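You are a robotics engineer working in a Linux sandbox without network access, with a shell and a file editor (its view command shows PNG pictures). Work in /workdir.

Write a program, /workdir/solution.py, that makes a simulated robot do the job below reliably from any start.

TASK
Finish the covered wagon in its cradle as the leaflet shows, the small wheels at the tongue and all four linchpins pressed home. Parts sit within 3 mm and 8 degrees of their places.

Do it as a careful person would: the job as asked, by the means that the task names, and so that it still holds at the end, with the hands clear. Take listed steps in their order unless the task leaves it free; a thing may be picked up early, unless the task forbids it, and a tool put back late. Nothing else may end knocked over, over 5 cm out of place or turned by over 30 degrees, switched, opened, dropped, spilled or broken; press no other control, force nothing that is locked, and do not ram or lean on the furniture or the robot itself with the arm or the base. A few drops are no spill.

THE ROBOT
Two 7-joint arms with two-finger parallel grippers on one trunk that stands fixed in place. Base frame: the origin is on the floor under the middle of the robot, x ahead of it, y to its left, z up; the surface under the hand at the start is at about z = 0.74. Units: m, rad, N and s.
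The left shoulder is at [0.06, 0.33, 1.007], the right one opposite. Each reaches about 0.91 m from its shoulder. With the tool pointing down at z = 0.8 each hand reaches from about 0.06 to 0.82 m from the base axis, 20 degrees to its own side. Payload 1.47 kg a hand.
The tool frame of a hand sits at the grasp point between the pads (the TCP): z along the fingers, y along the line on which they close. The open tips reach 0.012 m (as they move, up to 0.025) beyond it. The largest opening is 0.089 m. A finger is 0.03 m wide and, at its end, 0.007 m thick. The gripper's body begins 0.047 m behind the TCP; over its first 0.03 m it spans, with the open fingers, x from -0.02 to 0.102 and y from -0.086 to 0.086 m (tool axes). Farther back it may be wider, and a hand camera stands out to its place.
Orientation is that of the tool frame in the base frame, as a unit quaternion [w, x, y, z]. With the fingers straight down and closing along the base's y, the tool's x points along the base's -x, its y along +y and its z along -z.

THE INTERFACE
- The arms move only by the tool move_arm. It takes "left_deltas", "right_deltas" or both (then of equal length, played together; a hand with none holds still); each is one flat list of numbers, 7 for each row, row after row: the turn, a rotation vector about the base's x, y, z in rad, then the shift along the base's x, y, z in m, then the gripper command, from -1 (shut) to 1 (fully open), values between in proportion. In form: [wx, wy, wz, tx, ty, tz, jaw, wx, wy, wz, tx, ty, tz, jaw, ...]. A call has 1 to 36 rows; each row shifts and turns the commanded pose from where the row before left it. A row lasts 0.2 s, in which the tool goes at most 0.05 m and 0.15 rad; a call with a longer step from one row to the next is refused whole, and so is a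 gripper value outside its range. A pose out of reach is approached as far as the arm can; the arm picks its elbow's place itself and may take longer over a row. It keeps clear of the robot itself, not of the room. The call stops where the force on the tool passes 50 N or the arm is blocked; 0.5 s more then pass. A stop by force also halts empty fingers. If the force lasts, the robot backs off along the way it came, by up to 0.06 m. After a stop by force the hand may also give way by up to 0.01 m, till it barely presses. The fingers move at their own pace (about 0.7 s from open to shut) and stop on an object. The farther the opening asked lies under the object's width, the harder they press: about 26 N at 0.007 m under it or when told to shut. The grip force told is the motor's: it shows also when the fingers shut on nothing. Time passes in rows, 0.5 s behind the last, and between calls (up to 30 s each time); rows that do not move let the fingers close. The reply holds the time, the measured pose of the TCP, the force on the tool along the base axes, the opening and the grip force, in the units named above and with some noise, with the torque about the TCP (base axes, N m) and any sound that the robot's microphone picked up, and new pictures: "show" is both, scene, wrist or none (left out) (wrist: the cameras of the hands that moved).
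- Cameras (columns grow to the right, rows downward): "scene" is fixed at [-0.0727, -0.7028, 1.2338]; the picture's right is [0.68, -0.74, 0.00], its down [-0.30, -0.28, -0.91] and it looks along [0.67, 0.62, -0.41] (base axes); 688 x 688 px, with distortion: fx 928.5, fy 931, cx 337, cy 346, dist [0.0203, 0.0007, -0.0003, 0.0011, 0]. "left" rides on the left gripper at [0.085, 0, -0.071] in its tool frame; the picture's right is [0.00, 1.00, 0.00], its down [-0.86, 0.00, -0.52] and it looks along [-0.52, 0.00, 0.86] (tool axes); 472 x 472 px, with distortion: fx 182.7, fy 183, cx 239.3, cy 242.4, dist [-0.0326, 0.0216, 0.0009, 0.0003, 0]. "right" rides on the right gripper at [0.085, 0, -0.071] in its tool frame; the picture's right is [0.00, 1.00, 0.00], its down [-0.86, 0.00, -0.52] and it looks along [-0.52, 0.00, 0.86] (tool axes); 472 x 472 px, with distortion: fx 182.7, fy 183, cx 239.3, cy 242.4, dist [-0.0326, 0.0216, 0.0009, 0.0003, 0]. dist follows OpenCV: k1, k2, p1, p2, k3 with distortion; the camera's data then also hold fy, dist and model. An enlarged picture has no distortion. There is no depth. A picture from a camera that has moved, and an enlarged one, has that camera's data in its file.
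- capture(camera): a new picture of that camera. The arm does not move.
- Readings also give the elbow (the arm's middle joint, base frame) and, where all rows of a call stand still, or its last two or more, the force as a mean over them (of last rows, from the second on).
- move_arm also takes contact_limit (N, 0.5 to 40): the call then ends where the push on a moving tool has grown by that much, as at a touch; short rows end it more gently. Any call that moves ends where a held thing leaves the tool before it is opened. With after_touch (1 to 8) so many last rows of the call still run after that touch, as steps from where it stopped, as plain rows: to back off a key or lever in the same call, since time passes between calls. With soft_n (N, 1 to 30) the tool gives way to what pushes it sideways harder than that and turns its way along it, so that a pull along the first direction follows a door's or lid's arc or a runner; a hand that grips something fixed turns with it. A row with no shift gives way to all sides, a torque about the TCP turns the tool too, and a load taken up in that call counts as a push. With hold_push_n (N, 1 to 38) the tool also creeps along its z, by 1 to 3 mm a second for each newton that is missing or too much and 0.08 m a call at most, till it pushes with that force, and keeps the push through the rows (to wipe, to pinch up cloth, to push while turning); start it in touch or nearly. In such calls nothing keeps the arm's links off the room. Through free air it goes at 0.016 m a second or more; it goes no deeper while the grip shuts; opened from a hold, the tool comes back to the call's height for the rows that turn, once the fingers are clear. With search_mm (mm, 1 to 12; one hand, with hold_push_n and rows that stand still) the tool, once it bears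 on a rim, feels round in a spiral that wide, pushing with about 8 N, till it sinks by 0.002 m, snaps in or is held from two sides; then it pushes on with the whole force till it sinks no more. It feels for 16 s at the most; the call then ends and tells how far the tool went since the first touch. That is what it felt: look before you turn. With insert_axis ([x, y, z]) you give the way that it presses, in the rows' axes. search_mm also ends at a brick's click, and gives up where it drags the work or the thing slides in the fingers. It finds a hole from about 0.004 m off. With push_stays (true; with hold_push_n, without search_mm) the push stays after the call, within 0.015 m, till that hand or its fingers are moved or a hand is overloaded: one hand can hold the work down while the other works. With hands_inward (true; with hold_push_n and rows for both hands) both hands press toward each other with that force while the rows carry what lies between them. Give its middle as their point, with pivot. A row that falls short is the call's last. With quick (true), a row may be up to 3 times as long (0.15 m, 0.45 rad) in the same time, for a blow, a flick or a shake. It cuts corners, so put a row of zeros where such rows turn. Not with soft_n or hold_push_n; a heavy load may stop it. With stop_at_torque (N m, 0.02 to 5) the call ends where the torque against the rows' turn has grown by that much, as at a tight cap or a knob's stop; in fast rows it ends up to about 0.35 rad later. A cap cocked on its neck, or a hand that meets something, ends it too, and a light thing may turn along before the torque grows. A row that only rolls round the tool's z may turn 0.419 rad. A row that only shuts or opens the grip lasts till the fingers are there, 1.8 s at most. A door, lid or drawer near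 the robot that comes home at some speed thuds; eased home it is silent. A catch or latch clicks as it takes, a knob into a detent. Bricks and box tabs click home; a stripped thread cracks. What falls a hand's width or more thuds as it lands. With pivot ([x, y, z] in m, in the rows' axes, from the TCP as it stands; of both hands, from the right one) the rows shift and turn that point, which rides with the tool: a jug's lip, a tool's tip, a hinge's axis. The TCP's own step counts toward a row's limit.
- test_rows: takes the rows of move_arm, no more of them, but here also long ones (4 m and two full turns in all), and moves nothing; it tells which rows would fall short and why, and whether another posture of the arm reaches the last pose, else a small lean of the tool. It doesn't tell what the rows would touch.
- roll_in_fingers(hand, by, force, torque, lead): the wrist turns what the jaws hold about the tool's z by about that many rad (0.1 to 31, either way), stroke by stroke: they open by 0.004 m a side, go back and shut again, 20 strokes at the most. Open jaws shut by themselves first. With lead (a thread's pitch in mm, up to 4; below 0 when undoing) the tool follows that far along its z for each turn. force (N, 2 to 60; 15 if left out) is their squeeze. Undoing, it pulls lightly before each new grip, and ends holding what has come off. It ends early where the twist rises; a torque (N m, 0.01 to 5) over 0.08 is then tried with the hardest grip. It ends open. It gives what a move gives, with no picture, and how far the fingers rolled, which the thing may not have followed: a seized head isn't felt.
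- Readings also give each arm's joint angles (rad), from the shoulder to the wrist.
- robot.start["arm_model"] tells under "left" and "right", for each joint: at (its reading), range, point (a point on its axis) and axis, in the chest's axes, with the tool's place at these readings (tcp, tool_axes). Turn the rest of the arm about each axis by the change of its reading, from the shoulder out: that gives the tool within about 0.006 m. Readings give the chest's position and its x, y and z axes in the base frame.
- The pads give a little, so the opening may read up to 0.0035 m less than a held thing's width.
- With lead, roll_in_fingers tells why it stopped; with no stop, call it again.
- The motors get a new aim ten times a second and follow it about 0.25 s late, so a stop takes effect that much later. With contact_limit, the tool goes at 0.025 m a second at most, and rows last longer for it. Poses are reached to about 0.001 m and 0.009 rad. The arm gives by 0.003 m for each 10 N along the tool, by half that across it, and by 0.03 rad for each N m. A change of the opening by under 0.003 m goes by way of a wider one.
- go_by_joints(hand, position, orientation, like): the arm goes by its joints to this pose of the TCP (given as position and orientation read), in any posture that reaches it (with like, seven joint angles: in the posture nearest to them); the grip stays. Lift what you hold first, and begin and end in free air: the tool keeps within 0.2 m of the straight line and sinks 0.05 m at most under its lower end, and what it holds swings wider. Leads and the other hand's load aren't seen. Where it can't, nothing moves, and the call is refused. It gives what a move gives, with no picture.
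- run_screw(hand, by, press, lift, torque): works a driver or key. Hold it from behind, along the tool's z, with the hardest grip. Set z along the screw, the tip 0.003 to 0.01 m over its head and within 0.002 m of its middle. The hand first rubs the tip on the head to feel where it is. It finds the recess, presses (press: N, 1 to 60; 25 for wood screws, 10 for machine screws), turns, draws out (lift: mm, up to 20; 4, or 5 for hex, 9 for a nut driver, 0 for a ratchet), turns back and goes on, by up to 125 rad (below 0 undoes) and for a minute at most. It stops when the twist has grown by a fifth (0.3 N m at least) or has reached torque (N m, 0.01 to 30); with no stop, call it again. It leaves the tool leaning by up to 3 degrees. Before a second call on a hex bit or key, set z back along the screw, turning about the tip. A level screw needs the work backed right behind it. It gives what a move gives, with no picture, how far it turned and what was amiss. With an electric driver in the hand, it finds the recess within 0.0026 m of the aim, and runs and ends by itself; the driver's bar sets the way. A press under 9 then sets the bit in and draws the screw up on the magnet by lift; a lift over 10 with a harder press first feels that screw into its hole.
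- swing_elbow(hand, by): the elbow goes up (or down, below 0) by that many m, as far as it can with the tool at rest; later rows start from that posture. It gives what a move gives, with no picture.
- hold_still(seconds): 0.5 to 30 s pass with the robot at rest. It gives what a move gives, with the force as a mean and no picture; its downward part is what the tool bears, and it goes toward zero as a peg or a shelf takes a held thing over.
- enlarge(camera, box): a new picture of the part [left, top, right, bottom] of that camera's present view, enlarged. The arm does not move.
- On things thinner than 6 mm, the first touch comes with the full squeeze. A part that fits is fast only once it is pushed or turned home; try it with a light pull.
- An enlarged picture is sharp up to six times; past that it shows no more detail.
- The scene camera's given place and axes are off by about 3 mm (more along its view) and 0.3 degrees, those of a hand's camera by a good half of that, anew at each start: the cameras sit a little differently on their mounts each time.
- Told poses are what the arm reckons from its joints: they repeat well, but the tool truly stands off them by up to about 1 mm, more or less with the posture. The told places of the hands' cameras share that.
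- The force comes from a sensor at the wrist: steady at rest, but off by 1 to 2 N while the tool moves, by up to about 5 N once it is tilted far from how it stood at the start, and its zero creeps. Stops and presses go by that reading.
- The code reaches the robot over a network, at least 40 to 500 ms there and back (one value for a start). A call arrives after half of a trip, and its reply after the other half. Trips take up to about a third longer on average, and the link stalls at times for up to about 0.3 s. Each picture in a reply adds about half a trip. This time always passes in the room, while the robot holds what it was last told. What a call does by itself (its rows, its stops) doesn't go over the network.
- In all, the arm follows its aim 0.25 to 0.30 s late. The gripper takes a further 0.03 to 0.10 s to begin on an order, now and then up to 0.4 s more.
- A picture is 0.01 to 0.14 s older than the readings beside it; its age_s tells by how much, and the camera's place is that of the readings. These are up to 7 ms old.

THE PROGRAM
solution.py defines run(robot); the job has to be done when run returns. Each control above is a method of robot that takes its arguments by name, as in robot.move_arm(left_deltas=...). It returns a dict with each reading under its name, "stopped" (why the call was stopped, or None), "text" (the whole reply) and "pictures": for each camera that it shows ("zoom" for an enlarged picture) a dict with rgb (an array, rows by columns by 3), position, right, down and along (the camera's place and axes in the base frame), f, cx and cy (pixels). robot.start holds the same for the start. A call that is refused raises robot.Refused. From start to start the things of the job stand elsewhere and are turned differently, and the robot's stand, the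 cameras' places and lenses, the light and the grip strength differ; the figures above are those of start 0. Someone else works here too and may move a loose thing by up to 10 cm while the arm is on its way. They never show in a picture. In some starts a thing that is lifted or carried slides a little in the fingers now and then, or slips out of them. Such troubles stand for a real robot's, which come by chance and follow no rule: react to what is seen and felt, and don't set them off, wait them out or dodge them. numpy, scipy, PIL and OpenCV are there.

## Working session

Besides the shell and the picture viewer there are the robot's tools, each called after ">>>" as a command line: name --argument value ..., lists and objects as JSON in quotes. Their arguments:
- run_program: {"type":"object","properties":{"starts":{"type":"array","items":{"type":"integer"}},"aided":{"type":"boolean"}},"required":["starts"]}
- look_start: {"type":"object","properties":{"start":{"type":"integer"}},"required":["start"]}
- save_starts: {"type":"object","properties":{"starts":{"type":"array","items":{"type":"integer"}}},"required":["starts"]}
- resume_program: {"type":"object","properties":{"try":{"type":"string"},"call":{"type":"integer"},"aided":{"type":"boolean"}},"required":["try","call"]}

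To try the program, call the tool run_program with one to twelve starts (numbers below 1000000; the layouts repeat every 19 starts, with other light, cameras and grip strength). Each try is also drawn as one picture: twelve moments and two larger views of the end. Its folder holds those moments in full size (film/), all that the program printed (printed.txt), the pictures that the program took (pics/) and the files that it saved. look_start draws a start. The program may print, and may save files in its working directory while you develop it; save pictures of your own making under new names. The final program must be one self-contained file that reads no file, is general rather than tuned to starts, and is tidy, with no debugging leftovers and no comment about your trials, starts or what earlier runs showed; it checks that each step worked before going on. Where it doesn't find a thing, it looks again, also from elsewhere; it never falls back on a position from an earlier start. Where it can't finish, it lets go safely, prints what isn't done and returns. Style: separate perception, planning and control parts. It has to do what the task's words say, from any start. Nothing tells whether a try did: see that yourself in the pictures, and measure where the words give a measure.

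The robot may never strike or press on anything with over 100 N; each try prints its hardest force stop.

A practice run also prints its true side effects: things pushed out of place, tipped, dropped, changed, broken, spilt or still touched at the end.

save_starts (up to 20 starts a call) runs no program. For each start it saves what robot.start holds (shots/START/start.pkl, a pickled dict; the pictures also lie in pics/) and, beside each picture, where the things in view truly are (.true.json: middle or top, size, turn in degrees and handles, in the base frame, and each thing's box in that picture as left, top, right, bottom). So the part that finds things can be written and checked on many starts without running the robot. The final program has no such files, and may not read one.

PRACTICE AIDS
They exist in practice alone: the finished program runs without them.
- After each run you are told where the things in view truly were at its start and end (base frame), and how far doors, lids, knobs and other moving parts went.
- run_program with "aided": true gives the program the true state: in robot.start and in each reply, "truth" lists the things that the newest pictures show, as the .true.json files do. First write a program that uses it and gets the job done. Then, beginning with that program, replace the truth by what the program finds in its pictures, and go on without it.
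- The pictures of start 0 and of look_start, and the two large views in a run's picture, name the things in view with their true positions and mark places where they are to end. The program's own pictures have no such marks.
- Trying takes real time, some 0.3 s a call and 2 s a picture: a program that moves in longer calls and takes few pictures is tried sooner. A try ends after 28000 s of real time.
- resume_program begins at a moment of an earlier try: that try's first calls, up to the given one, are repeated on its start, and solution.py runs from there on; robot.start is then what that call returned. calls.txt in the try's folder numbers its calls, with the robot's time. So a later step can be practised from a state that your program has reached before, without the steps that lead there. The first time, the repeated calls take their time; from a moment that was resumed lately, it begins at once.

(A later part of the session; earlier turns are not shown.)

```bash
cd /workdir; cat src/d_planning.py
```

```text
# ======================================================================================
# Planning
# ======================================================================================

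CARRY = TABLE + 0.06       # the hand and its load travel above this height
STEEPEST = 70 * DEG        # lean of the tool from straight down
CANT, UTMOST_CANT = 24 * DEG, 40 * DEG      # slope of the line on which the fingers close
EYE = np.array([0.085, 0, -0.071])      # about where the camera rides on the tool
PICK_GAP, RELEASE_GAP = 0.005, 0.002      # from each pad to the part
LEAD = 0.003               # a part waits this far before its hole or peg
DROPS = (0.0015, 0.005, 0.01)      # a part is let go as low over the bench as the fingers allow
DOWN = frame(np.diag([-1, 1, -1]))


def looking(position, heading=0.0, lean=0.0):
    """Tool pose with the fingers down, or leaning ahead, and the camera looking along the heading."""
    return shift(position) @ turn(heading * EZ) @ turn(-lean * EY) @ DOWN


def withdrawn(tools, length):
    """Tool poses drawn back from what the fingers enclose: as nearly upward as the pads' plane allows."""
    closing = tools[..., :3, 1]
    poses = tools.copy()
    poses[..., :3, 3] += length * unit(EZ - closing * closing[..., 2:])
    return poses


@functools.lru_cache(maxsize=256)
def gripper_points(opening):
    """Points on the edges of the fingers and knuckles, and on the rest of the gripper."""
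    fingers, knuckles = Shape(finger_solids(opening), spacing=0.004), Shape(knuckle_solids(opening), spacing=0.008)
    points = np.vstack([fingers.points, fingers.corners, knuckles.points[knuckles.points[:, 2] > -0.08]])
    return points, cloud(HAND_SOLIDS, 0.018)


def outline(opening, grasp=None):
    """Points on the gripper and on what it holds, in the tool's frame."""
    load = [apply(grasp.held[0], grasp.kind.points)] if grasp else []
    return np.vstack([*gripper_points(round(opening, 3)), *load])


class Relief:
    """Height of the things on the bench. What stays over it can come and go straight from above."""

    CELL = 0.0005

    def __init__(self, cradle, things):
        self.origin = cradle[:2, 3] + (-0.35, -0.7)
        self.heights = np.full((1600, 2800), TABLE, np.float32)
        self.sides = cradle[1, 3] + np.array(BENCH[1])
        first, last = ((self.sides - self.origin[1]) / self.CELL).astype(int)
        self.heights[:, :first] = self.heights[:, last:] = 2 * TABLE
        self.grown = {}
        for shape, pose in things:
            for corners, planes in zip(shape.solids, shape.planes):
                self._draw(apply(pose, corners), planes @ inverse(pose))

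    def _draw(self, corners, planes):
        cells = (corners[:, :2] - self.origin) / self.CELL
        low = np.clip(cells.min(0), 0, self.heights.shape).astype(int)
        high = np.clip(cells.max(0) + 2, 0, self.heights.shape).astype(int)
        if (high <= low).any():
            return
        inside = np.zeros(high - low, np.uint8)
        cv2.fillConvexPoly(inside, cv2.convexHull(np.round(cells - low).astype(np.int32)[:, ::-1].copy()), 1)
        x, y = (self.origin[k] + np.arange(low[k], high[k]) * self.CELL for k in (0, 1))
        top = np.full(inside.shape, corners[:, 2].max())
        for a, b, c, d in planes[planes[:, 2] > 0.1]:
            top = np.minimum(top, -(a * x[:, None] + b * y + d) / c)
        patch = self.heights[low[0]:high[0], low[1]:high[1]]
        np.maximum(patch, top, out=patch, where=inside > 0)

    def height(self, points, margin):
        """The greatest height within the margin of each point."""
        if margin not in self.grown:
            step = max(1, int(margin / self.CELL / 5))
            coarse = cv2.dilate(self.heights, np.ones((step, step), np.uint8))[::step, ::step]
            size = 2 * round(margin / self.CELL / step) + 1
            disc = cv2.getStructuringElement(cv2.MORPH_ELLIPSE, (size, size))
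            self.grown[margin] = cv2.dilate(np.ascontiguousarray(coarse), disc), step * self.CELL
        heights, cell = self.grown[margin]
        i, j = (np.clip((points[..., k] - self.origin[k]) / cell + 0.5, 0, heights.shape[k] - 1).astype(int)
                for k in (0, 1))
        return heights[i, j]

    def clearance(self, points, margin):
        """How far each set of points could sink before it comes within the margin of something."""
        return (points[..., 2] - self.height(points, margin)).min(-1)

    def over(self, start, goal, points):
        """Poses that take the points up, over all that lies between, and down to the goal."""
        path = np.array([blend(start, goal, part) for part in np.linspace(0, 1, 15)])
        top = (path[:, 2, 3] + np.clip(0.006 - self.clearance(apply(path, points), 0.006), 0, 0.2)).max()
        return [shift((top - pose[2, 3]) * EZ) @ pose for pose in (start, goal)] + [goal]

    def in_sight(self, eyes, point):
        """Which of the eyes see the point over the things."""
        rays = point + unit(eyes - point)[:, None] * np.linspace(0.008, 0.09, 40)[:, None]
        return self.clearance(rays, 0) > 0

    def flat_spots(self, cradle, radius):
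        """Points where there is level ground all round."""
        x, y = np.meshgrid(np.arange(-0.18, 0.13, 0.01), np.arange(-0.48, 0.49, 0.01))
        spots = apply(cradle, np.c_[x.ravel(), y.ravel(), 0 * x.ravel()])
        rim = lathe([(r * radius / MM, 0) for r in (0.4, 0.7, 1)], sides=16)
        heights = self.height(spots[:, None] + rim, 0.01)
        spots[:, 2] = heights.max(1)
        level = np.abs(self.height(spots[:, None] + rim, 0) - spots[:, 2:]).max(1) < 0.001
        return spots[level & (spots[:, 2] < TABLE + BOARD_THICKNESS + 0.001) & (np.abs(y.ravel()) > 0.1)]

    def raised(self, pose, points):
        """The pose lifted to where the points are free to travel."""
        placed = apply(pose, points)
        rise = max(0, CARRY - placed[:, 2].min(), min(0.2, 0.025 - self.clearance(placed, 0.02)))
        return shift(rise * EZ) @ pose


class Arm:
    """Kinematics of one arm, for many postures at once."""

    TWISTS = (0.0, -0.8, 0.8)      # settings of the spare third joint

    def __init__(self, start, name):
        model = start["arm_model"][name]
        chest = frame(np.transpose(start["chest axes"]), start["chest position"])
        self.rest, self.limits = np.array(model["at"]), np.array(model["range"])
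        self.points = apply(chest, model["point"])
        self.axes = unit(model["axis"] @ chest[:3, :3].T)
        self.tool = chest @ frame(Rotation.from_matrix(np.transpose(model["tool_axes"])).as_matrix(), model["tcp"])
        self.screws = np.zeros((7, 4, 4))
        for screw, point, axis in zip(self.screws, self.points, self.axes):
            screw[:3, :3], screw[:3, 3] = np.cross(np.eye(3), axis), np.cross(point, axis)

    def chain(self, joints):
        """Tool poses, and a point and the direction of each joint's axis."""
        pose = np.tile(np.eye(4), (len(joints), 1, 1))
        points, axes = [], []
        for point, axis, screw, by in zip(self.points, self.axes, self.screws, (joints - self.rest).T):
            points.append(pose[:, :3, :3] @ point + pose[:, :3, 3])
            axes.append(pose[:, :3, :3] @ axis)
            by = by[:, None, None]
            pose = pose @ (np.eye(4) + np.sin(by) * screw + (1 - np.cos(by)) * (screw @ screw))
        return pose @ self.tool, np.stack(points, 1), np.stack(axes, 1)

    def seeds(self, poses, twist):
        ahead = poses[:, :3, 3] - 0.25 * poses[:, :3, 2] - self.points[0]
        joints = np.tile([0, 0.1, twist, 1.6, 0, 1.3, 0], (len(poses), 1))
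        joints[:, 0] = np.arctan2(ahead[:, 1], ahead[:, 0]) * self.axes[0, 2] - twist
        return joints

    def solve(self, poses, joints):
        """Joints that reach the poses, found from the given ones, and whether they do."""
        joints = joints.copy()
        for _ in range(25):
            tool, points, axes = self.chain(joints)
            error = np.hstack([(poses - tool)[:, :3, 3], 0.25 * (poses - tool)[:, :3, 2]])
            if np.abs(error).max() < 1e-5:
                break
            rates = np.dstack([np.cross(axes, tool[:, None, :3, 3] - points),
                               0.25 * np.cross(axes, tool[:, None, :3, 2])])
            rates[:, (2, 6)] = 0
            step = np.linalg.solve(rates @ rates.swapaxes(1, 2) + 2e-4 * np.eye(7), rates @ error[..., None])[..., 0]
            joints += step / np.maximum(1, 2.5 * np.abs(step).max(1, keepdims=True))
        now, wanted = tool[:, :3, 0], poses[:, :3, 0]
        joints[:, 6] += np.arctan2((np.cross(now, wanted) * axes[:, 6]).sum(1), (now * wanted).sum(1))
        joints[:, 6] = (joints[:, 6] + np.pi) % (2 * np.pi) - np.pi
        return joints, np.abs(error).max(1) < 0.001

    def strain(self, joints):
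        """A cost that grows toward the joints' limits and toward postures that move badly."""
        tool, points, axes = self.chain(joints)
        rates = np.dstack([np.cross(axes, tool[:, None, :3, 3] - points), 0.25 * axes])
        agility = np.linalg.svd(rates, compute_uv=False)[:, -1]
        room = np.minimum(joints - self.limits[:, 0], self.limits[:, 1] - joints).min(1)
        cost = 3 * np.maximum(0, 0.6 - room) + 30 * np.maximum(0, 0.08 - agility) + 0.3 * np.abs(joints[:, 2])
        return np.where((room > 0.12) & (agility > 0.026), cost, np.inf)

    def links(self, joints):
        """Points along the forearm, from the elbow to the wrist, and then down the tool."""
        tool, points, _ = self.chain(joints)
        forearm = np.linspace(points[:, 3], points[:, 5], 6, axis=1)
        return np.hstack([forearm, apply(tool, np.array([[0, 0, -0.2], [0, 0, -0.1], [0.04, 0, -0.04]]))])

    def skeleton(self, joints):
        """Points along the whole arm in one posture, from its foot on."""
        shoulder, links = self.chain(joints[None])[1][0, 1], self.links(joints[None])[0]
        return np.vstack([np.linspace((*shoulder[:2], TABLE), shoulder, 5), np.linspace(shoulder, links[0], 5), links])


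class Space:
    """What one arm may do among the things on the bench and beside the other, resting arm.

    Mishaps are tool poses on the way to which something went wrong; poses like them are shunned.
    """

    def __init__(self, arm, relief, other_links, mishaps):
        self.arm, self.relief, self.other_links, self.mishaps = arm, relief, other_links, mishaps

    def room(self, joints):
        """How much the arm's links have to spare in each posture."""
        links = self.arm.links(joints)
        forearm = links[:, :6]
        beside = np.minimum(forearm[..., 1] - self.relief.sides[0], self.relief.sides[1] - forearm[..., 1])
        return np.min([self.relief.clearance(forearm, 0.07) - 0.075,
                       (beside - np.linspace(0.125, 0.08, 6)).min(1),
                       np.linalg.norm(links[:, 5:, :2] - self.arm.points[0, :2], axis=2).min(1) - 0.17,
                       np.linalg.norm(links[:, :, None] - self.other_links, axis=3).min((1, 2)) - 0.17], axis=0)

    def postures(self, poses, rises=0.0):
        """The best joints for each pose raised by its rise, such that the arm can also sink to it; and their cost."""
        count = len(self.arm.TWISTS)
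        above = poses.copy()
        above[:, 2, 3] += rises
        joints = np.vstack([self.arm.seeds(poses, twist) for twist in self.arm.TWISTS])
        cost = np.zeros(len(joints))
        for level in (poses, above):
            joints, reached = self.arm.solve(np.tile(level, (count, 1, 1)), joints)
            room = self.room(joints)
            cost = np.maximum(cost, np.where(reached & (room > 0), self.arm.strain(joints), np.inf)
                              + 20 * np.maximum(0, 0.03 - room))
        best = cost.reshape(count, -1).argmin(0) * len(poses) + np.arange(len(poses))
        return joints[best], cost[best]

    def misgivings(self, poses):
        """A cost for each pose that grows with the number of mishaps near it."""
        count = sum((np.linalg.norm((poses - mishap)[:, :3, 3], axis=1) < 0.05)
                    & (np.linalg.norm((poses - mishap)[:, :3, :3], axis=(1, 2)) < 0.7) for mishap in self.mishaps)
        return 1.5 * count ** 2

    def can_glide(self, joints, start, *goals):
        """Whether the arm can pass at ease from its posture through some near poses."""
        if distance(start[:3, 3], goals[0][:3, 3]) > 0.15 or np.linalg.norm(rotation_between(start, goals[0])) > 0.5:
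            return False
        ends, reached = self.arm.solve(np.array(goals), np.tile(joints, (len(goals), 1)))
        return bool(reached.all() and np.abs(ends - joints).max() < 1 and self.room(ends).min() > 0
                    and self.arm.strain(ends).max() < self.postures(goals[-1][None], Planner.RISE)[1][0] + 0.7)

    def route(self, start, goal, points, retreat):
        """Postures to pass through, the goal last, that keep the arm and the points on its tool clear.

        The retreat is a posture high above the bench that may serve as one of them.
        """
        def spare(postures):
            path = np.vstack([np.linspace(a, b, 16) for a, b in zip(postures, postures[1:])])
            clear = self.relief.clearance(apply(self.arm.chain(path)[0], points), 0.012) - 0.012
            return np.minimum(clear, self.room(path) + 0.015)

        routes = [[start, goal]]
        plain = np.linspace(start, goal, 3)
        for rise, back in ((0.05, 0), (0.12, 0.05), (0.05, -0.07), (0.2, 0.12)):
            moved, reached = self.arm.solve(shift((-back, 0, rise)) @ self.arm.chain(plain)[0], plain)
            first, between, last = np.where(reached[:, None], moved, plain)
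            routes += [[start, between, goal], [start, first, between, last, goal], [start, first, retreat, last, goal]]
        routes.append([start, retreat, goal])
        for postures in routes:
            spares = spare(postures)
            if spares.min() >= min(0, spares[0], spares[-1]) - 0.002:
                return [b for a, b in zip(postures, postures[1:]) if not np.array_equal(a, b)]
        return None


class Grasps:
    """Ways to hold a kind of part: its poses in the tool's frame, its widths there, and their costs."""

    SIDES = np.array([0, -4, 4, -7, 7, -9, 9, -10.5, 10.5, -12, 12, -13.5, 13.5]) * MM
    DEPTHS = np.array([3, 4.5, 6.5, 9, 13]) * MM

    def __init__(self, kind, held, widths, costs, groups):
        """The grasps of one group differ only by a small shift."""
        self.kind, self.held, self.widths, self.costs, self.groups = kind, held, widths, costs, groups

    def __getitem__(self, index):
        return Grasps(self.kind, self.held[index], self.widths[index], self.costs[index], self.groups[index])

    @classmethod
    def single(cls, kind, held, width):
        return cls(kind, held[None], np.array([width]), np.zeros(1), np.zeros(1, int))

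    @classmethod
    @functools.lru_cache(maxsize=None)
    def every(cls, kind):
        """All grasps in which the pads cover enough of a grip and pinch nothing else."""
        sides = cls.SIDES if kind.is_round else cls.SIDES[[0, 3, 4]]
        offsets = np.array([(side, 0, -depth) for side in sides for depth in cls.DEPTHS])
        rows = []
        ways = itertools.product(kind.grips, (1, -1), np.arange(0, 360, 7.5) * DEG)
        for group, ((axis, width, contact), sign, pitch) in enumerate(ways):
            if kind.is_round and (pitch > 10 * DEG if axis[2] else sign < 0):      # a twin gives the same
                continue
            tip, centre = fingertip(width), contact.mean(0)
            ahead = np.roll(axis, 1)
            held = turn(pitch * EY) @ frame([ahead, sign * axis, np.cross(ahead, sign * axis)]) @ shift(-centre)
            held = np.array([shift(offset + tip * EZ) @ held for offset in offsets])
            points = apply(held, contact)
            inside = np.minimum(0.014 - np.abs(points[..., 0]), tip - 0.0014 - points[..., 2])
            cover = ramp(inside, -0.0005, 0.0005).mean(1)
            costs = (6 * (1 - cover) + 2 * ramp(inside, 0.005, 0).mean(1) + 30 * np.abs(offsets[:, 0])
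                     + 60 * np.linalg.norm(np.cross(centre - kind.shape.middle, axis)))
            x, y, z = np.moveaxis(apply(held, kind.points), 2, 0)
            pinched = (np.abs(y) > width / 2 + 0.001) & (np.abs(x) < 0.0175) & (z < tip + 0.0015)
            fits = (cover > 0.4) & (z.min(1) > -0.04) & ~pinched.any(1)
            rows += [(pose, width, cost, group) for pose, cost in zip(held[fits], costs[fits])]
        return cls(kind, *(np.array(column) for column in zip(*rows)))

    @classmethod
    def pushing(cls, kind):
        """Ways to push a part home: the shut fingertips on a pin's head, or a finger on either side of a hub."""
        rows = []
        if kind is PIN:
            for pitch in np.arange(-3, 4) * 7.5 * DEG:
                tip = fingertip(0) + 0.0042 * abs(np.sin(pitch))
                held = shift(tip * EZ) @ turn(pitch * EY) @ DOWN @ turn(np.pi / 2 * EZ) @ shift(-0.027 * EZ)
                rows.append((held, 0.0, 0, len(rows)))
        else:
            stances = ((0, 0.006), (15 * DEG, 0), (30 * DEG, 0))
            for side, (pitch, depth), (width, cost) in itertools.product((-1, 1), stances, ((0.016, 0), (0.019, 5))):
                facing = frame([side * EZ, side * EX, EY])
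                corner = (-side * 0.016, 0, fingertip(width) - depth)
                held = shift(corner) @ turn(side * pitch * EY) @ facing @ shift(-0.007 * EZ)
                rows.append((held, width, cost, len(rows)))
        return cls(kind, *(np.array(column) for column in zip(*rows)))


class Move:
    """A carry of a part by one hand: to the wagon, where it is let go short of home, or to a perch on the bench."""

    def __init__(self, cost, part, hand, grasp, pick):
        self.cost, self.part, self.hand, self.grasp, self.pick = cost, part, hand, grasp, pick
        self.short, self.perch, self.gap = 0.0, None, PICK_GAP


def cheapest(moves):
    return min((move for move in moves if move and np.isfinite(move.cost)), key=lambda move: move.cost, default=None)


class Planner:
    """Chooses grasps that serve both where a part lies and where it has to go."""

    TIERS = ((0.004, 0.003, 0), (0.0025, 0.002, 1), (0.0012, 0.0012, 3))      # room beside, room below, cost
    LAST_TIER = (0.0005, 0.0005, 6)
    REGRASP = 3                # cost of setting a part down and taking it again
    RISE = 0.06

    def __init__(self, bench, relief, spaces, tight):
        """The relief leaves the part out. The spaces are those of the hands, in the order of preference.

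        A tight planner makes do with less room: for a part in a corner, or one that is in the fingers already.
        """
        self.bench, self.relief, self.spaces = bench, relief, spaces
        self.tiers, self.cant = (self.TIERS + (self.LAST_TIER,), UTMOST_CANT) if tight else (self.TIERS, CANT)

    def _crowding(self, tools, width, gap):
        """The cost of the narrowness round the gripper at each tool pose."""
        fingers, rest = gripper_points(round(width + 2 * gap, 3))
        tips = np.vstack([*finger_solids(width), *finger_solids(width + 2 * gap)])
        fingers = np.vstack([fingers, tips])
        costs = np.full(len(tools), np.inf)
        least = self.tiers[-1][0]
        passed = np.flatnonzero(self.relief.clearance(apply(tools, tips), least) > least)
        for chunk in np.array_split(passed, len(passed) // 2000 + 1):
            chunk = chunk[self.relief.clearance(apply(tools[chunk], rest), 0.01 + 2 * least) > 0.003 + 2 * least]
            placed = apply(tools[chunk], fingers)
            for beside, below, cost in self.tiers:
                clear = self.relief.clearance(placed, beside) > below
                costs[chunk[clear]] = cost
                chunk, placed = chunk[~clear], placed[~clear]
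        return costs

    def options(self, grasps, pose, gap=PICK_GAP, entry=None):
        """For each hand, the cost and the best tool pose of each grasp on a part in this pose.

        The entry is the shift from this pose to where the part starts onto the wagon.
        """
        count = len(grasps.kind.twins)
        tools = ((pose @ grasps.kind.twins)[None] @ inverse(grasps.held)[:, None]).reshape(-1, 4, 4)
        lean, cant = np.arccos(np.clip(-tools[:, 2, 2], -1, 1)), np.arcsin(np.minimum(1, np.abs(tools[:, 2, 1])))
        allowed = (lean < STEEPEST) & (cant < self.cant)
        costs = np.where(allowed, 2 * lean ** 2 + 5 * cant, np.inf)
        for width in np.unique(grasps.widths):
            chosen = np.flatnonzero(allowed & (np.repeat(grasps.widths, count) == width))
            crowding = self._crowding(tools[chosen], width, gap)
            canted = cant[chosen] > 3 * DEG
            drawn_back = withdrawn(tools[chosen[canted]], 0.02)
            crowding[canted] = np.maximum(crowding[canted], self._crowding(drawn_back, width, gap))
            if entry is not None and np.hypot(*entry[:2]) > 0.003:
                crowding = np.maximum(crowding, self._crowding(shift(entry) @ tools[chosen], width, gap))
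            costs[chosen] += crowding
        chosen = np.flatnonzero(np.isfinite(costs))
        groups = (grasps.groups[:, None] * count + np.arange(count)).ravel()[chosen]
        _, first, member = np.unique(groups, return_index=True, return_inverse=True)
        samples = tools[chosen[first]]
        results = {}
        for rank, (hand, space) in enumerate(self.spaces.items()):
            total = costs.copy()
            if len(chosen):
                extra = space.postures(samples, self.RISE)[1] + space.misgivings(samples) + 0.3 * rank
                if entry is not None:
                    extra += 1.5 * ~self.relief.in_sight(apply(samples, EYE[None])[:, 0], pose[:3, 3] + entry)
                total[chosen] += extra[member]
            best = total.reshape(-1, count).argmin(1) + count * np.arange(len(grasps.held))
            results[hand] = total[best], tools[best]
        return results

    def nearest(self, grasp, pose, tool, gap):
        """The tool pose for a single grasp on a part in this pose that is turned least from a given one.

        None if it is turned much or too crowded.
        """
        tools = pose @ grasp.kind.twins @ inverse(grasp.held[0])
        cosines = (np.einsum("nij,ij->n", tools[:, :3, :3], tool[:3, :3]) - 1) / 2
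        best = tools[cosines.argmax()]
        usable = cosines.max() > np.cos(20 * DEG) and np.isfinite(self._crowding(best[None], grasp.widths[0], gap)[0])
        return best if usable else None

    def onto(self, grasps, place, short):
        """The options for putting the part on the wagon."""
        entry = -self.bench.wagon[:3, :3] @ place.way * (place.stroke - short + LEAD)
        return self.options(grasps, self.bench.wagon @ place.before(short), RELEASE_GAP, entry)

    def push(self, place, short):
        """The best way to push a part home; its pick is the tool pose at the end of the push."""
        pushes = Grasps.pushing(place.kind)
        entry = -self.bench.wagon[:3, :3] @ place.way * (short + LEAD)
        options = self.options(pushes, self.bench.wagon @ place.pose, 0, entry)
        return self._carry(None, pushes, options, options)

    def _carry(self, part, grasps, starts, ends):
        """The cheapest move between two sets of options, or None."""
        moves = []
        for hand in self.spaces if len(grasps.held) else ():
            costs = grasps.costs + starts[hand][0] + ends[hand][0]
            best = costs.argmin()
            moves.append(Move(costs[best], part, hand, grasps[[best]], starts[hand][1][best]))
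        return cheapest(moves)

    @staticmethod
    def _usable(grasps, options):
        """The grasps that some hand can use, with their options."""
        usable = np.flatnonzero(np.isfinite([costs for costs, _ in options.values()]).any(0))
        return grasps[usable], {hand: (costs[usable], tools[usable]) for hand, (costs, tools) in options.items()}

    def direct(self, part, place):
        """The best move of the part to its place, or None."""
        every = Grasps.every(part.kind)
        grasps, starts = self._usable(every, self.options(every, part.pose))
        moves = []
        for extra, short in enumerate(place.shorts if len(grasps.held) else ()):
            move = self._carry(part, grasps, starts, self.onto(grasps, place, short))
            if move:
                move.cost, move.short = move.cost + 2 * extra, short
                moves.append(move)
        return cheapest(moves)

    def perches(self, kind, near, drop, ups):
        """Poses in which a part could be let go, this high over some free spots near a point."""
        spots, cradle = [], self.bench.cradle
        home = (near + (0.5, 0, TABLE)) / 2
        for room in (0.03, 0.015, 0.005):
            flat = self.relief.flat_spots(cradle, kind.shape.radius + room)
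            for spot in sorted(flat, key=lambda spot: distance(spot, home)):
                if len(spots) < 3 and all(distance(spot, other) > 0.12 for other in spots):
                    spots.append(spot)
        poses = []
        for spot, up, heading in itertools.product(spots, ups, np.arange(0, 360, 45) * DEG):
            pose = kind.resting(up, spot + drop * EZ, heading)
            if all(distance(pose[:3, 3], other[:3, 3]) > 0.09 or kind.twist(pose, other) > 0.1 for other in poses):
                poses.append(pose)
        return poses

    def _perchings(self, part, grasps, starts, drop, ups):
        """The best move to each of the perches that the grasps can serve."""
        for pose in self.perches(part.kind, part.centre, drop, ups) if len(grasps.held) else ():
            move = self._carry(part, grasps, starts, self.options(grasps, pose, RELEASE_GAP))
            if move:
                move.perch = pose
                yield move

    def detour(self, part, place):
        """The best move to a perch from which the part can go to its place, or None."""
        every = Grasps.every(part.kind)
        first, starts = self._usable(every, self.options(every, part.pose))
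        second, ends = self._usable(every, self.onto(every, place, place.shorts[-1]))
        for drop in DROPS if len(second.held) else ():
            moves = list(self._perchings(part, first, starts, drop, part.kind.steady))
            for move in moves:
                onward = self._carry(part, second, self.options(second, shift(-drop * EZ) @ move.perch), ends)
                move.cost += onward.cost + self.REGRASP if onward else np.inf
            if cheapest(moves):
                return cheapest(moves)
        return None

    def rescue(self, part):
        """The best move that gets a part out of a corner and onto as good a side as can be, or None."""
        every = Grasps.every(part.kind)
        grasps, starts = self._usable(every, self.options(every, part.pose, RELEASE_GAP))
        for up, drop in itertools.product(part.kind.rests, DROPS):
            move = cheapest(self._perchings(part, grasps, starts, drop, [up]))
            if move:
                move.gap = RELEASE_GAP
                return move
        return None

    def letting_go(self, hand, grasp, pose, tool):
        """The tool pose in which to let go of a held part.

        That is in the given pose if it can be, else on a free spot: lying well, or at least as the tool now holds it.
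        """
        kind, as_held = grasp.kind, [(tool @ grasp.held[0])[2, :3]]
        choices = itertools.chain([[shift(rise * EZ) @ pose] for rise in (0, 0.0015, 0.004)],
                                  (self.perches(kind, kind.centre(pose), drop, ups)
                                   for ups in (kind.steady, kind.rests, as_held) for drop in DROPS))
        for poses in choices:
            options = [self.options(grasp, pose, RELEASE_GAP)[hand] for pose in poses]
            costs, tools = min(options, key=lambda option: option[0][0], default=([np.inf], None))
            if np.isfinite(costs[0]) and self.spaces[hand].misgivings(tools) < 2:
                return tools[0]
        return None
```

```bash
cd /workdir; sed -n 1,330p src/e_control.py
```

```text
# ======================================================================================
# Control
# ======================================================================================

ATTEMPTS = 16              # steps and retries for one place
AWKWARD = 8                # a direct move that costs more is weighed against a detour
SQUEEZE = 0.008            # the fingers are told to shut by this much more than the part's width
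SEARCH = np.array([(0, 0), (0, 0), (1, 0), (-1, 0), (0, 1), (0, -1), (2, 0), (-2, 0)]) * 0.9 * MM      # tries at a hole
PUSHED = {SMALL_WHEEL: 3, LARGE_WHEEL: 3, PIN: 13}      # parts that are pushed home, and how hard (N)


class Trouble(Exception):
    """A step did not go as planned; it may be tried again."""


class Hand:
    """One arm with its gripper and camera."""

    def __init__(self, robot, name):
        self.robot, self.name = robot, name
        self.side = 1 if name == "left" else -1
        self.arm = Arm(robot.start, name)
        self.lens = {key: robot.start["pictures"][name][key] for key in ("f", "cx", "cy")}
        self.pixels = len(robot.start["pictures"][name]["rgb"])
        self.trust, self.white = 0, np.ones(3)
        self.part = self.grasp = self.gripped = self.target = None
        self.mishaps = []
        self._note(robot.start)
        self.aim, self.opening = self.pose, min(self.width, WIDEST)
        self.mount = inverse(self.pose) @ camera_pose(robot.start["pictures"][name])
        self.park = self.posture(looking((0.32, 0.33 * self.side, 1.32), np.pi))

    def posture(self, pose):
        return self.arm.solve(pose[None], self.arm.seeds(pose[None], 0))[0][0]

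    def _ask(self, control, **arguments):
        try:
            return getattr(self.robot, control)(**arguments)
        except self.robot.Refused as refusal:
            raise Trouble(f"the robot refused: {refusal}") from None

    def _note(self, reply):
        w, x, y, z = reply[f"{self.name}_orientation"]
        self.pose = frame(Rotation.from_quat([x, y, z, w]).as_matrix(), reply[f"{self.name}_position"])
        self.joints = np.array(reply[f"{self.name}_joint angles"])
        self.force = np.array(reply[f"{self.name}_force"])
        self.width = reply[f"{self.name}_grip_width"]
        self.stopped, self.snapped = reply["stopped"], "snap" in reply["text"]

    def _check(self):
        """Raises if the last motion was cut short or has cost the hand its part."""
        if self.stopped:
            self.aim = self.pose
        if self.grasp and self.width < self.grasp.widths[0] - 0.003:
            name, self.part, self.grasp = self.part.kind.name, None, None
            raise Trouble(f"the {name} slipped out of the fingers")
        if self.stopped:
            raise Trouble(f"the {self.name} arm was stopped: {self.stopped}")

    def follow(self, *poses, step=0.04, rest=1, **options):
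        """Goes through the poses in straight lines, then rests for some rows."""
        jaw = 2 * self.opening / WIDEST - 1
        rows = []
        for pose in poses:
            turning, shifting = rotation_between(self.aim, pose), (pose - self.aim)[:3, 3]
            count = int(max(np.linalg.norm(shifting) / step, np.linalg.norm(turning) / 0.12) + 0.999)
            rows += [[*(turning / max(count, 1)), *(shifting / max(count, 1)), jaw]] * count
            self.aim = pose
        rows += [[0] * 6 + [jaw]] * rest
        for first in range(0, len(rows), 36):
            flat = [float(value) for row in rows[first:first + 36] for value in row]
            self._note(self._ask("move_arm", **{f"{self.name}_deltas": flat}, **options))
            self._check()
        if self.miss(self.aim) > 0.006:
            self.aim = self.pose

    def miss(self, pose):
        return distance(pose[:3, 3], self.pose[:3, 3])

    def settle(self, pose):
        """Corrects the hand, in free air, until it stands as near to the pose as the arm can."""
        for _ in range(3):
            if self.miss(pose) > 0.0006 or np.linalg.norm(rotation_between(pose, self.pose)) > 0.012:
                self.aim = self.pose
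                self.follow(pose)
        if self.miss(pose) > 0.0015:
            raise Trouble(f"the {self.name} arm falls short of its goal")

    def open_to(self, opening):
        opening = float(np.clip(opening, 0, WIDEST))
        if opening != self.opening:
            self.opening = opening
            self.follow()

    def swing_to(self, joints, splits=2):
        """Goes to a posture by the joints; in halves if the robot finds no way in one go."""
        pose = self.arm.chain(joints[None])[0][0]
        x, y, z, w = Rotation.from_matrix(pose[:3, :3]).as_quat().tolist()
        try:
            self._note(self._ask("go_by_joints", hand=self.name, position=pose[:3, 3].tolist(),
                                 orientation=[w, x, y, z], like=joints.tolist()))
        except Trouble:
            if not splits:
                raise
            for posture in ((self.joints + joints) / 2, joints):
                self.swing_to(posture, splits - 1)
        self.aim = pose if self.miss(pose) < 0.0015 else self.pose
        self._check()

    def outline(self):
        return outline(self.width, self.grasp)

    def enlarge(self, centre, half):
        """A view of the square of the camera's picture round this pixel."""
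        half = int(np.clip(half, self.pixels / 12, self.pixels / 2))
        u, v = np.clip(centre, half, self.pixels - half).astype(int).tolist()
        reply = self._ask("enlarge", camera=self.name, box=[u - half, v - half, u + half, v + half])
        return View(reply["pictures"]["zoom"], self.pose, self.mount, self.width, self.white)

    def photograph(self, points, border):
        """A view that takes in the points and a border round them."""
        seen = apply(inverse(self.pose @ self.mount), np.atleast_2d(points))
        depth = np.maximum(seen[:, 2:], 0.03)
        pixels = seen[:, :2] / depth * self.lens["f"] + (self.lens["cx"], self.lens["cy"])
        half = np.ptp(pixels, axis=0).max() / 2 + border / depth.mean() * self.lens["f"]
        return self.enlarge((pixels.min(0) + pixels.max(0)) / 2, half)

    def calibrate(self):
        """Finds how the camera sits from the open fingers, unless that is well known already."""
        if self.trust < 0.75:
            self.open_to(WIDEST)
            tips = box((-16, 16), (-51, 51), fingertip(WIDEST) / MM + np.array([-20, 0]))
            mount, support = camera_mount(self.photograph(apply(self.pose, tips), 0.004))
            if support > max(self.trust, 0.4):
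                self.mount, self.trust = mount, support


class Pilot:
    """Takes the hands about the bench. One hand works at a time while the other waits high above."""

    def __init__(self, hands, bench):
        self._hands, self.bench, self.active = hands, bench, None

    @property
    def hands(self):
        """Both hands, the working one first."""
        return sorted(self._hands, key=lambda hand: hand is not self.active)

    def relief(self, *without, loose=True):
        return Relief(self.bench.cradle, self.bench.things(without, loose))

    def space(self, hand, relief):
        other = next(other for other in self.hands if other is not hand)
        return Space(hand.arm, relief, other.arm.skeleton(other.park), hand.mishaps)

    def planner(self, *without, tight=False):
        relief = self.relief(*without)
        spaces = {hand: self.space(hand, relief) for hand in self.hands}
        return Planner(self.bench, relief, spaces, tight or any(hand.grasp for hand in self.hands))

    def lift(self, hand):
        """Draws the hand back from what it encloses and up to where it can travel."""
        relief, points = self.relief(), hand.outline()
        if relief.raised(hand.aim, points)[2, 3] > hand.aim[2, 3] + 0.001:
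            back = withdrawn(hand.aim, 0.02)
            hand.follow(back, step=0.008, rest=0)
            hand.follow(relief.raised(back, points))

    def _swing(self, hand, joints, relief):
        route = self.space(hand, relief).route(hand.joints, joints, hand.outline(), hand.park)
        if route is None:
            raise Trouble(f"no free way for the {hand.name} arm")
        for posture in route:
            hand.swing_to(posture)

    def note_mishap(self):
        if self.active:
            self.active.mishaps.append(self.active.target)

    def forget_mishaps(self):
        for hand in self.hands:
            hand.mishaps.clear()

    def park(self):
        if self.active:
            self.lift(self.active)
            self._swing(self.active, self.active.park, self.relief())
            self.active = None

    def glide(self, hand, pose):
        """Takes the hand a short way, over whatever lies between."""
        hand.follow(*self.relief().over(hand.aim, pose, hand.outline()))

    def hover(self, hand, pose, rise):
        """Takes the hand at least so high above a pose, in a posture from which it can sink to it."""
        if hand is not self.active:
            self.park()
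            self.active = hand
        hand.target, relief = pose, self.relief()
        above = relief.raised(shift(rise * EZ) @ pose, hand.outline())
        space = self.space(hand, relief)
        if not space.can_glide(hand.joints, hand.pose, above, pose):
            joints, cost = space.postures(pose[None], min(above[2, 3] - pose[2, 3], Planner.RISE))
            if not np.isfinite(cost[0]):
                raise Trouble(f"the {hand.name} arm cannot reach its goal")
            higher, reached = hand.arm.solve(above[None], joints)
            self.lift(hand)
            self._swing(hand, (higher if reached[0] else joints)[0], relief)
        self.glide(hand, above)

    def visit(self, hands, spot, heading):
        """Takes the first of the empty hands that can get there near a spot, to look along a heading. Gives it."""
        poses = np.array([looking(spot - back * EX, heading + swerve * DEG)
                          for back in (0, 0.04, 0.075) for swerve in (0, 15, -15)])
        for hand in hands:
            reachable = np.isfinite(self.space(hand, self.relief()).postures(poses)[1])
            if not reachable.any():
                continue
            try:
                self.hover(hand, poses[reachable.argmax()], 0)
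            except Trouble as trouble:
                print(f"Looking round: {trouble}")
                continue
            hand.open_to(WIDEST)
            hand.calibrate()
            return hand
        return None


class Surveyor:
    """Takes the pictures from which the bench is known."""

    OUTLOOKS = ((0.45, 0.2, 10), (0.38, 0.22, 25), (0.5, 0.25, 0))      # x, y, lean
    STATIONS = ((-0.1, 0.25, 0), (0.04, 0.25, 0), (-0.03, 0.14, 90), (-0.03, 0.35, -90))     # x, y, heading
    SHIFTS = ((0, 0, 0), (0.03, -0.08, 25), (-0.03, 0.07, -25))

    def __init__(self, pilot):
        self.pilot, self.bench, self.rounds = pilot, pilot.bench, -1

    @staticmethod
    def _overview(hands, x, y, lean):
        """One whole view from each hand, high over its half of the bench."""
        views = []
        for hand in hands:
            hand.swing_to(hand.posture(looking((x, y * hand.side, 1.08), 15 * DEG * hand.side, lean * DEG)))
            hand.follow()
        for hand in hands:
            hand.calibrate()
            views.append(hand.enlarge((hand.pixels / 2,) * 2, hand.pixels / 2))
            views[-1].white = hand.white = white_of(views[-1])
        for hand in hands:
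            hand.swing_to(hand.park)
        return views

    @classmethod
    def discover(cls, hands):
        """The bench with the wagon and the leaflet, or None if no outlook shows the wagon."""
        for outlook in cls.OUTLOOKS:
            try:
                views = cls._overview(hands, *outlook)
            except Trouble as trouble:
                print(f"Looking round: {trouble}")
                continue
            wagon = find_wagon(views)
            if wagon.support > 0.25:
                bench = Bench(on_table(wagon.pose))
                bench.furniture[LEAFLET] = on_table(find_leaflet(bench.cradle, views).pose)
                return bench
        return None

    def _tour(self):
        """Views of the whole bench from some stations over each half of it, which differ from round to round."""
        views = []
        self.rounds += 1
        for hand in self.pilot.hands:
            for x, y, heading in np.add(self.STATIONS, self.SHIFTS[self.rounds % len(self.SHIFTS)]):
                spot = apply(self.bench.cradle, (x, y * hand.side, 0.24))
                if self.pilot.visit([hand], spot, heading * DEG * hand.side):
                    views += [hand.enlarge(np.multiply((u, 0.32), hand.pixels), 0.265 * hand.pixels)
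                              for u in (0.3, 0.715)]
        return views

    def survey(self):
        """Finds the loose parts anew; while some are missing or doubtful it looks again from elsewhere."""
        bench, views = self.bench, []
        for _ in self.SHIFTS:
            views += self._tour()
            if not self.rounds:
                bench.wagon = refine_wagon(bench.cradle, views)
            for side, board in BOARDS.items():
                found = find_board(side, bench.cradle, views)
                if found.support > 0.3:
                    bench.furniture[board] = on_table(found.pose)
            bench.take_stock(find_parts(bench, self.pilot.relief(loose=False), views))
            if sum(part.merit > SURE_MERIT for part in bench.loose) + len(bench.mounted) == len(PLACES):
                break

    def inspect(self):
        """Finds the body and all parts on it anew, from its four corners."""
        bench, views = self.bench, []
        span = apply(bench.wagon, box((-75, 95), (-60, 60), (45, 110)))
        for side, x in ((-1, -0.06), (-1, 0.06), (1, 0.06), (1, -0.06)):
            hand = self.pilot.visit(self.pilot.hands, apply(bench.cradle, (x, side * 0.04, 0.18)), -side * 90 * DEG)
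            views += [hand.photograph(span, 0)] if hand else []
        self._find_body(views, least=0.1)      # parts that fell on the body may hide much of it
        for place in PLACES:
            self._find_mounted(place, views)

    def _find_body(self, views, least=0.25):
        found = find_body(self.bench, views)
        if found.support < least:
            raise Trouble("the wagon does not show clearly")
        self.bench.wagon = found.pose

    def _find_mounted(self, place, views):
        found = find_mounted(self.bench, place, views)
        if found:
            self.bench.mounted[place] = inverse(self.bench.wagon) @ found.pose
        else:
            self.bench.mounted.pop(place, None)

    def look_at_part(self, hand, part, pick):
        """Finds a loose part exactly, from over the spot where the hand will take it and from beside that.

        A part that lies well off the spot counts as examined only after a look from its new place.
        """
        self.pilot.hover(hand, withdrawn(pick, 0.02), 0.03)
        hand.open_to(WIDEST)
```

```bash
cd /workdir; sed -n 330,700p src/e_control.py
```

```text
        hand.open_to(WIDEST)
        border, above = 1.7 * part.kind.shape.radius + 0.008, hand.aim
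        views = [hand.photograph(part.centre, border)]
        aside = 0.06 * above[:3, 1] * np.sign(above[:3, 1] @ (np.array([0.4, 0, 0]) - above[:3, 3]) or 1)
        self.pilot.glide(hand, self.pilot.relief().raised(shift(aside + 0.02 * EZ) @ above, hand.outline()))
        views.append(hand.photograph(part.centre, border))
        pose = find_again(part, self.bench, self.pilot.relief(loose=False), views)
        if pose is None:
            self.bench.phantoms.append(part)
            raise Trouble(f"the {part.kind.name} is not where it was seen")
        part.pose, part.examined = pose, distance(part.kind.centre(pose), part.centre) < 0.008

    def look_at_wagon(self, hand, place, earlier=()):
        """Finds the wagon's body exactly, round a place. Gives the views."""
        span = np.array([place.kind.centre(place.before(length)) for length in (0, place.stroke)])
        span = np.vstack([span, span[0] * (0.6, 0.3, 1)])
        view = hand.photograph(apply(self.bench.wagon, span), place.kind.shape.radius + 0.02)
        if hand.grasp:
            view.load = [(place.kind.shape, hand.pose @ hand.grasp.held[0])]
        self._find_body([*earlier, view])
        return [*earlier, view]

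    def look_past_load(self, hand, place):
        """Like look_at_wagon; but the hood, which would hide the whole box, is drawn back first."""
        if place.kind is HOOD:
            back = shift(-0.09 * unit(hand.aim[:3, 0] * (1, 1, 0))) @ hand.aim
            self.pilot.glide(hand, self.pilot.relief().raised(back, hand.outline()))
        return self.look_at_wagon(hand, place)

    def _find_held(self, hand):
        """The pose of the held part in the tool's frame, and how well it shows."""
        kind = hand.part.kind
        view = hand.photograph(apply(hand.pose @ hand.gripped, kind.shape.corners), 0.008)
        found = find_held(self.bench, kind, hand.gripped, view)
        return inverse(hand.pose) @ found.pose, found.support

    def look_in_hand(self, hand):
        """Finds how the part truly sits in the fingers.

        Each look starts from where it was gripped or has last slid to, so that small errors do not add up.
        """
        kind, (held, support) = hand.part.kind, self._find_held(hand)
        if support < 0.12:
            raise Trouble(f"the {kind.name} does not sit in the fingers as it should")
        hand.grasp = Grasps.single(kind, held, hand.grasp.widths[0])
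        if kind.has_moved(held, hand.gripped):
            hand.gripped = held

    def has_slid(self, hand):
        """Whether the part has moved in the fingers since it was last measured there."""
        held, support = self._find_held(hand)
        return support < 0.12 or hand.part.kind.has_moved(held, hand.grasp.held[0])

    def look_at_place(self, hand, place):
        """Finds how far a part on the wagon is from home, and likewise the wheel that it keeps on."""
        views = self.look_at_wagon(hand, place)
        for seen in [other for other in PLACES if place in (other, other.keeper)]:
            self._find_mounted(seen, views)
            if seen not in self.bench.mounted:
                raise Trouble(f"the {seen.name} is not in its place")


class Assembler:
    """Brings the parts to the wagon one by one."""

    def __init__(self, pilot, surveyor):
        self.pilot, self.surveyor, self.bench = pilot, surveyor, pilot.bench
        self.attempts, self.pressed, self.touched = collections.Counter(), set(), False

    def unfinished(self):
        """The places whose parts are not home, in the leaflet's order."""
        return [place for place in PLACES
                if not place.is_home(self.bench.mounted) or (place.kind is PIN and place not in self.pressed)]

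    def next_place(self):
        """The first unfinished place, or None. A part that is on, but has used up its attempts, stays as it is."""
        return next((place for place in self.unfinished()
                     if place not in self.bench.mounted or self.attempts[place] < ATTEMPTS), None)

    def assemble(self):
        """Works on place after place, until an inspection finds nothing more to do or a part cannot be put on."""
        doubt = True
        while self.attempts[place := self.next_place()] < ATTEMPTS:
            if not self.attempts[place]:
                self.pilot.forget_mishaps()
            self.attempts[place] += 1
            try:
                self.free_hand()
                if (doubt and self.touched) or place is None:
                    self.surveyor.inspect()
                    if self.next_place() is None:
                        return
                if doubt or place is None:
                    self.surveyor.survey()
                elif place in self.bench.mounted and place.kind in PUSHED:
                    self.push_home(place)
                else:
                    self.bring(place)
                doubt = False
            except Trouble as trouble:
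                print(f"{place.name if place else 'inspection'}: {trouble}")
                self.pilot.note_mishap()
                doubt = True

    def choose(self, place):
        """The next move for a place: straight to it, by way of a perch, out of a corner, or to make room."""
        parts = [part for part in self.bench.loose if part.kind is place.kind]
        neighbours = [other for other, part in itertools.product(self.bench.loose, parts)
                      if other is not part and distance(other.centre, part.centre) < 0.07]
        planner = self.pilot.planner
        move = cheapest(planner(part).direct(part, place) for part in parts)
        if not move or move.cost > AWKWARD:
            move = cheapest([move, *(planner(part).detour(part, place) for part in parts)])
        move = (move or cheapest(planner(part, tight=True).rescue(part) for part in parts)
                or cheapest(planner(part, tight=True).rescue(part) for part in neighbours))
        if not move:
            raise Trouble(f"no {place.kind.name} was found that can be brought")
        return move

    def bring(self, place):
        """Takes a part to the place, or a step nearer to it."""
        if place in self.bench.mounted:
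            self.bench.loose.append(Part(place.kind, self.bench.wagon @ self.bench.mounted.pop(place)))
        move = self.choose(place)
        if not move.part.examined:
            self.surveyor.look_at_part(move.hand, move.part, move.pick)
            planner = self.pilot.planner(move.part, tight=move.gap < PICK_GAP)
            move.pick = planner.nearest(move.grasp, move.part.pose, move.pick, move.gap)
            if move.pick is None or not move.part.examined:
                return
        self.pick(move)
        if move.perch is None:
            self.put_on(move.hand, place, move.short)
        else:
            self.surveyor.look_in_hand(move.hand)
            self.set_down(move.hand, move.perch)

    def pick(self, move):
        """Closes the fingers on the part, checks its width, and lifts it."""
        hand, width, before = move.hand, move.grasp.widths[0], withdrawn(move.pick, 0.02)
        self.pilot.hover(hand, before, 0.01)
        hand.open_to(width + 2 * move.gap)
        self.touched = True
        hand.follow(before, move.pick, step=0.005, contact_limit=6)
        hand.settle(move.pick)
        hand.open_to(width - SQUEEZE)
        if abs(hand.width - width + 0.0005) > 0.002:
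            raise Trouble(f"the fingers did not close on the {move.part.kind.name}")
        hand.gripped = shift((inverse(hand.pose) @ move.pick)[:3, 3] * (1, 0, 1)) @ move.grasp.held[0]
        hand.part, hand.grasp = move.part, Grasps.single(move.part.kind, hand.gripped, width)
        self.bench.loose.remove(move.part)
        self.pilot.lift(hand)

    def release(self, hand):
        """Opens the fingers a little and draws them away."""
        width, hand.part, hand.grasp = hand.width, None, None
        hand.open_to(width + 2 * RELEASE_GAP + 0.0005)
        self.pilot.lift(hand)

    def set_down(self, hand, pose):
        """Sets the held part down on the bench, in this pose if it can. An early touch near the end will do."""
        tool = self.pilot.planner().letting_go(hand, hand.grasp, pose, hand.pose)
        if tool is None:
            raise Trouble(f"no room to set the {hand.part.kind.name} down")
        part, before = hand.part, withdrawn(tool, 0.02)
        self.pilot.hover(hand, before, 0.01)
        try:
            hand.follow(before, tool, step=0.003, contact_limit=4)
        except Trouble:
            if not hand.grasp or hand.miss(tool) > 0.025:
                raise
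        pose = part.kind.levelled(hand.pose @ hand.grasp.held[0], 15 * DEG)
        drop = self.pilot.relief().clearance(apply(pose, part.kind.points), 0)
        self.bench.loose.append(Part(part.kind, shift(-max(drop, 0) * EZ) @ pose))
        self.release(hand)

    def free_hand(self):
        """After trouble: sets down what the hand still holds, or opens it, and lifts it clear."""
        hand = self.pilot.active
        if hand and hand.grasp:
            self.pilot.lift(hand)
            self.set_down(hand, shift(0.0005 * EZ) @ hand.part.pose)
        elif hand:
            if hand.width > hand.opening + 0.002:
                hand.open_to(hand.width + 2 * RELEASE_GAP)
            self.pilot.lift(hand)

    def leave(self):
        """Empties the hand, at several spots if need be, and takes it away."""
        for _ in range(5):
            try:
                self.free_hand()
                self.pilot.park()
                return
            except Trouble as trouble:
                print(f"Leaving: {trouble}")
                self.pilot.note_mishap()

    def goal(self, hand, place, tool):
        """The tool pose, near a given one, in which to let go of the held part; and how far from home that is."""
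        planner = self.pilot.planner()
        for short in place.shorts:
            goal = planner.nearest(hand.grasp, self.bench.wagon @ place.before(short), tool, RELEASE_GAP)
            if goal is not None:
                return goal, short
        raise Trouble(f"the {place.kind.name} sits badly in the fingers")

    def put_on(self, hand, place, short):
        """Carries the held part to the wagon, puts it on, and checks that it stays there."""
        costs, goals = self.pilot.planner().onto(hand.grasp, place, short)[hand]
        if not np.isfinite(costs[0]):
            raise Trouble(f"the {place.kind.name} cannot go on as it is held")
        self.pressed.discard(place)
        short = self.insert(hand, place, goals[0], short)
        self.bench.mounted[place] = place.before(short)
        self.release(hand)
        if not (short and place.kind in PUSHED):
            self.surveyor.look_at_place(hand, place)

    @staticmethod
    def sink(hand, pose):
        """Goes level until it is over the pose, and then down to it, ready to stop at a touch."""
        hand.follow(shift((hand.aim - pose)[2, 3] * EZ) @ pose, pose, step=0.005, contact_limit=6)

    def approach(self, hand, place, goal, short):
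        """Measures the held part and the wagon from above, in good light, and sinks to where the part starts on.

        Gives the goal, and how far from home it is, as they are then known.
        """
        way = self.bench.wagon[:3, :3] @ place.way
        for _ in range(3):
            self.pilot.hover(hand, shift(-(place.stroke - short + LEAD) * way) @ goal, 0.035)
            self.surveyor.look_in_hand(hand)
            views = self.surveyor.look_past_load(hand, place)
            goal, short = self.goal(hand, place, goal)
            self.sink(hand, shift(-(place.stroke - short + LEAD + 0.002) * way) @ goal)
            if not self.surveyor.has_slid(hand):
                break
        self.surveyor.look_at_wagon(hand, place, views)
        return self.goal(hand, place, goal)

    def insert(self, hand, place, goal, short):
        """Feeds the part on. Gives how far from home that leaves it.

        Where the part meets the rim, it is drawn back, measured anew and tried a little aside.
        """
        for deeper, aside in SEARCH:
            goal, short = self.approach(hand, place, goal, short)
            way = self.bench.wagon[:3, :3] @ place.way
            across = unit(np.cross(way, goal[:3, :3] @ (hand.grasp.held[0][:3, 3] - EYE)))
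            aim = shift(deeper * np.cross(across, way) + aside * across) @ goal
            back = place.stroke - short + LEAD
            hand.follow(shift(-back * way) @ aim, step=0.005)
            if self.feed(hand, place, aim, way, short):
                return short
            hand.follow(shift(((aim - hand.aim)[:3, 3] @ way - back - 0.002) * way) @ hand.aim, step=0.005)
        raise Trouble(f"the {place.kind.name} does not go on")

    def feed(self, hand, place, goal, way, short):
        """Advances step by step, steering by the readings until the part enters and by the side force after.

        Tells whether the part went on.
        """
        nose = hand.grasp.held[0][:3, 3]
        overrun = 0.004 if place.kind is PIN and not short else 0
        hand.follow(rest=3)
        zero, yielded = hand.force, 0.0
        for count in range(40):
            error = apply(goal, nose) - apply(hand.pose, nose)
            left, push = error @ way, (zero - hand.force) @ way
            depth = place.stroke - short - left
            astray, side = error - left * way, hand.force - zero + push * way
            if place.kind is PIN and hand.snapped:
                self.pressed.add(place)
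                overrun = 0.002
            blocked = push > resistance(place.kind, depth)
            if left + overrun < 0.0003 or blocked and (left < 0.002 or place.kind is PIN and depth > 0.006):
                return True
            step = min(0.0012 if depth < 0.004 else 0.002 if way[2] < -0.5 else 0.0035, left + overrun + 0.0002)
            if np.linalg.norm(side) > 0.7 and yielded < 0.0025:
                aside, step = (0.00045 * unit(side), -0.0002) if blocked else (0.00015 * side, step)
                yielded += np.linalg.norm(aside)
            elif blocked:
                break
            else:
                aside = 0.5 * astray * (depth < 0.001 and not yielded and np.linalg.norm(astray) > 0.0003)
                step *= count > 3 or np.linalg.norm(aside) < 0.0004
            hand.follow(shift(aside + step * way) @ hand.aim)
        return False

    def push_home(self, place):
        """Pushes a wheel or a pin the rest of the way with the fingers."""
        short = max(0, place.remaining(self.bench.mounted[place]))
        move = self.pilot.planner(place).push(place, short)
        if not move:
            raise Trouble(f"the {place.name} cannot be reached")
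        hand, wagon = move.hand, self.bench.wagon
        way = wagon[:3, :3] @ place.way
        self.pilot.hover(hand, shift(-(short + LEAD) * way) @ move.pick, 0.045)
        hand.open_to(WIDEST)
        self.surveyor.look_at_place(hand, place)
        goal = self.bench.wagon @ inverse(wagon) @ move.pick
        hand.open_to(move.grasp.widths[0])
        self.sink(hand, shift(-(max(0, place.remaining(self.bench.mounted[place])) + LEAD) * way) @ goal)
        hand.follow(rest=3)
        zero = hand.force
        for _ in range(25):
            left = (goal - hand.pose)[:3, 3] @ way
            hand.follow(shift((0.004 if left > 0.004 and place.kind is not PIN else 0.0012) * way) @ hand.aim)
            if hand.snapped:
                hand.follow(shift(0.0015 * way) @ hand.aim)
            elif (zero - hand.force) @ way < PUSHED[place.kind] and left > -0.005:
                continue
            self.pressed.add(place)
            break
        self.bench.mounted[place] = place.pose
        back = shift(-0.006 * way) @ hand.aim
        hand.follow(back, self.pilot.relief().raised(shift(0.04 * EZ) @ back, hand.outline()), step=0.015)
        hand.open_to(WIDEST)
        self.surveyor.look_at_place(hand, place)


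def resistance(kind, depth):
    """The most force (N) that a part needs at this depth if it is going on properly."""
    if kind is PIN:
        return 5 if depth < 0.006 else PUSHED[PIN]
    return 2.5


def run(robot):
    hands = [Hand(robot, "right"), Hand(robot, "left")]
    bench = Surveyor.discover(hands)
    if bench is None:
        print("Nothing is done: the wagon was not found")
        return
    pilot = Pilot(hands, bench)
    assembler = Assembler(pilot, Surveyor(pilot))
    try:
        assembler.assemble()
    finally:
        assembler.leave()
    if assembler.unfinished():
        print("Not done:", ", ".join(place.name for place in assembler.unfinished()))
```

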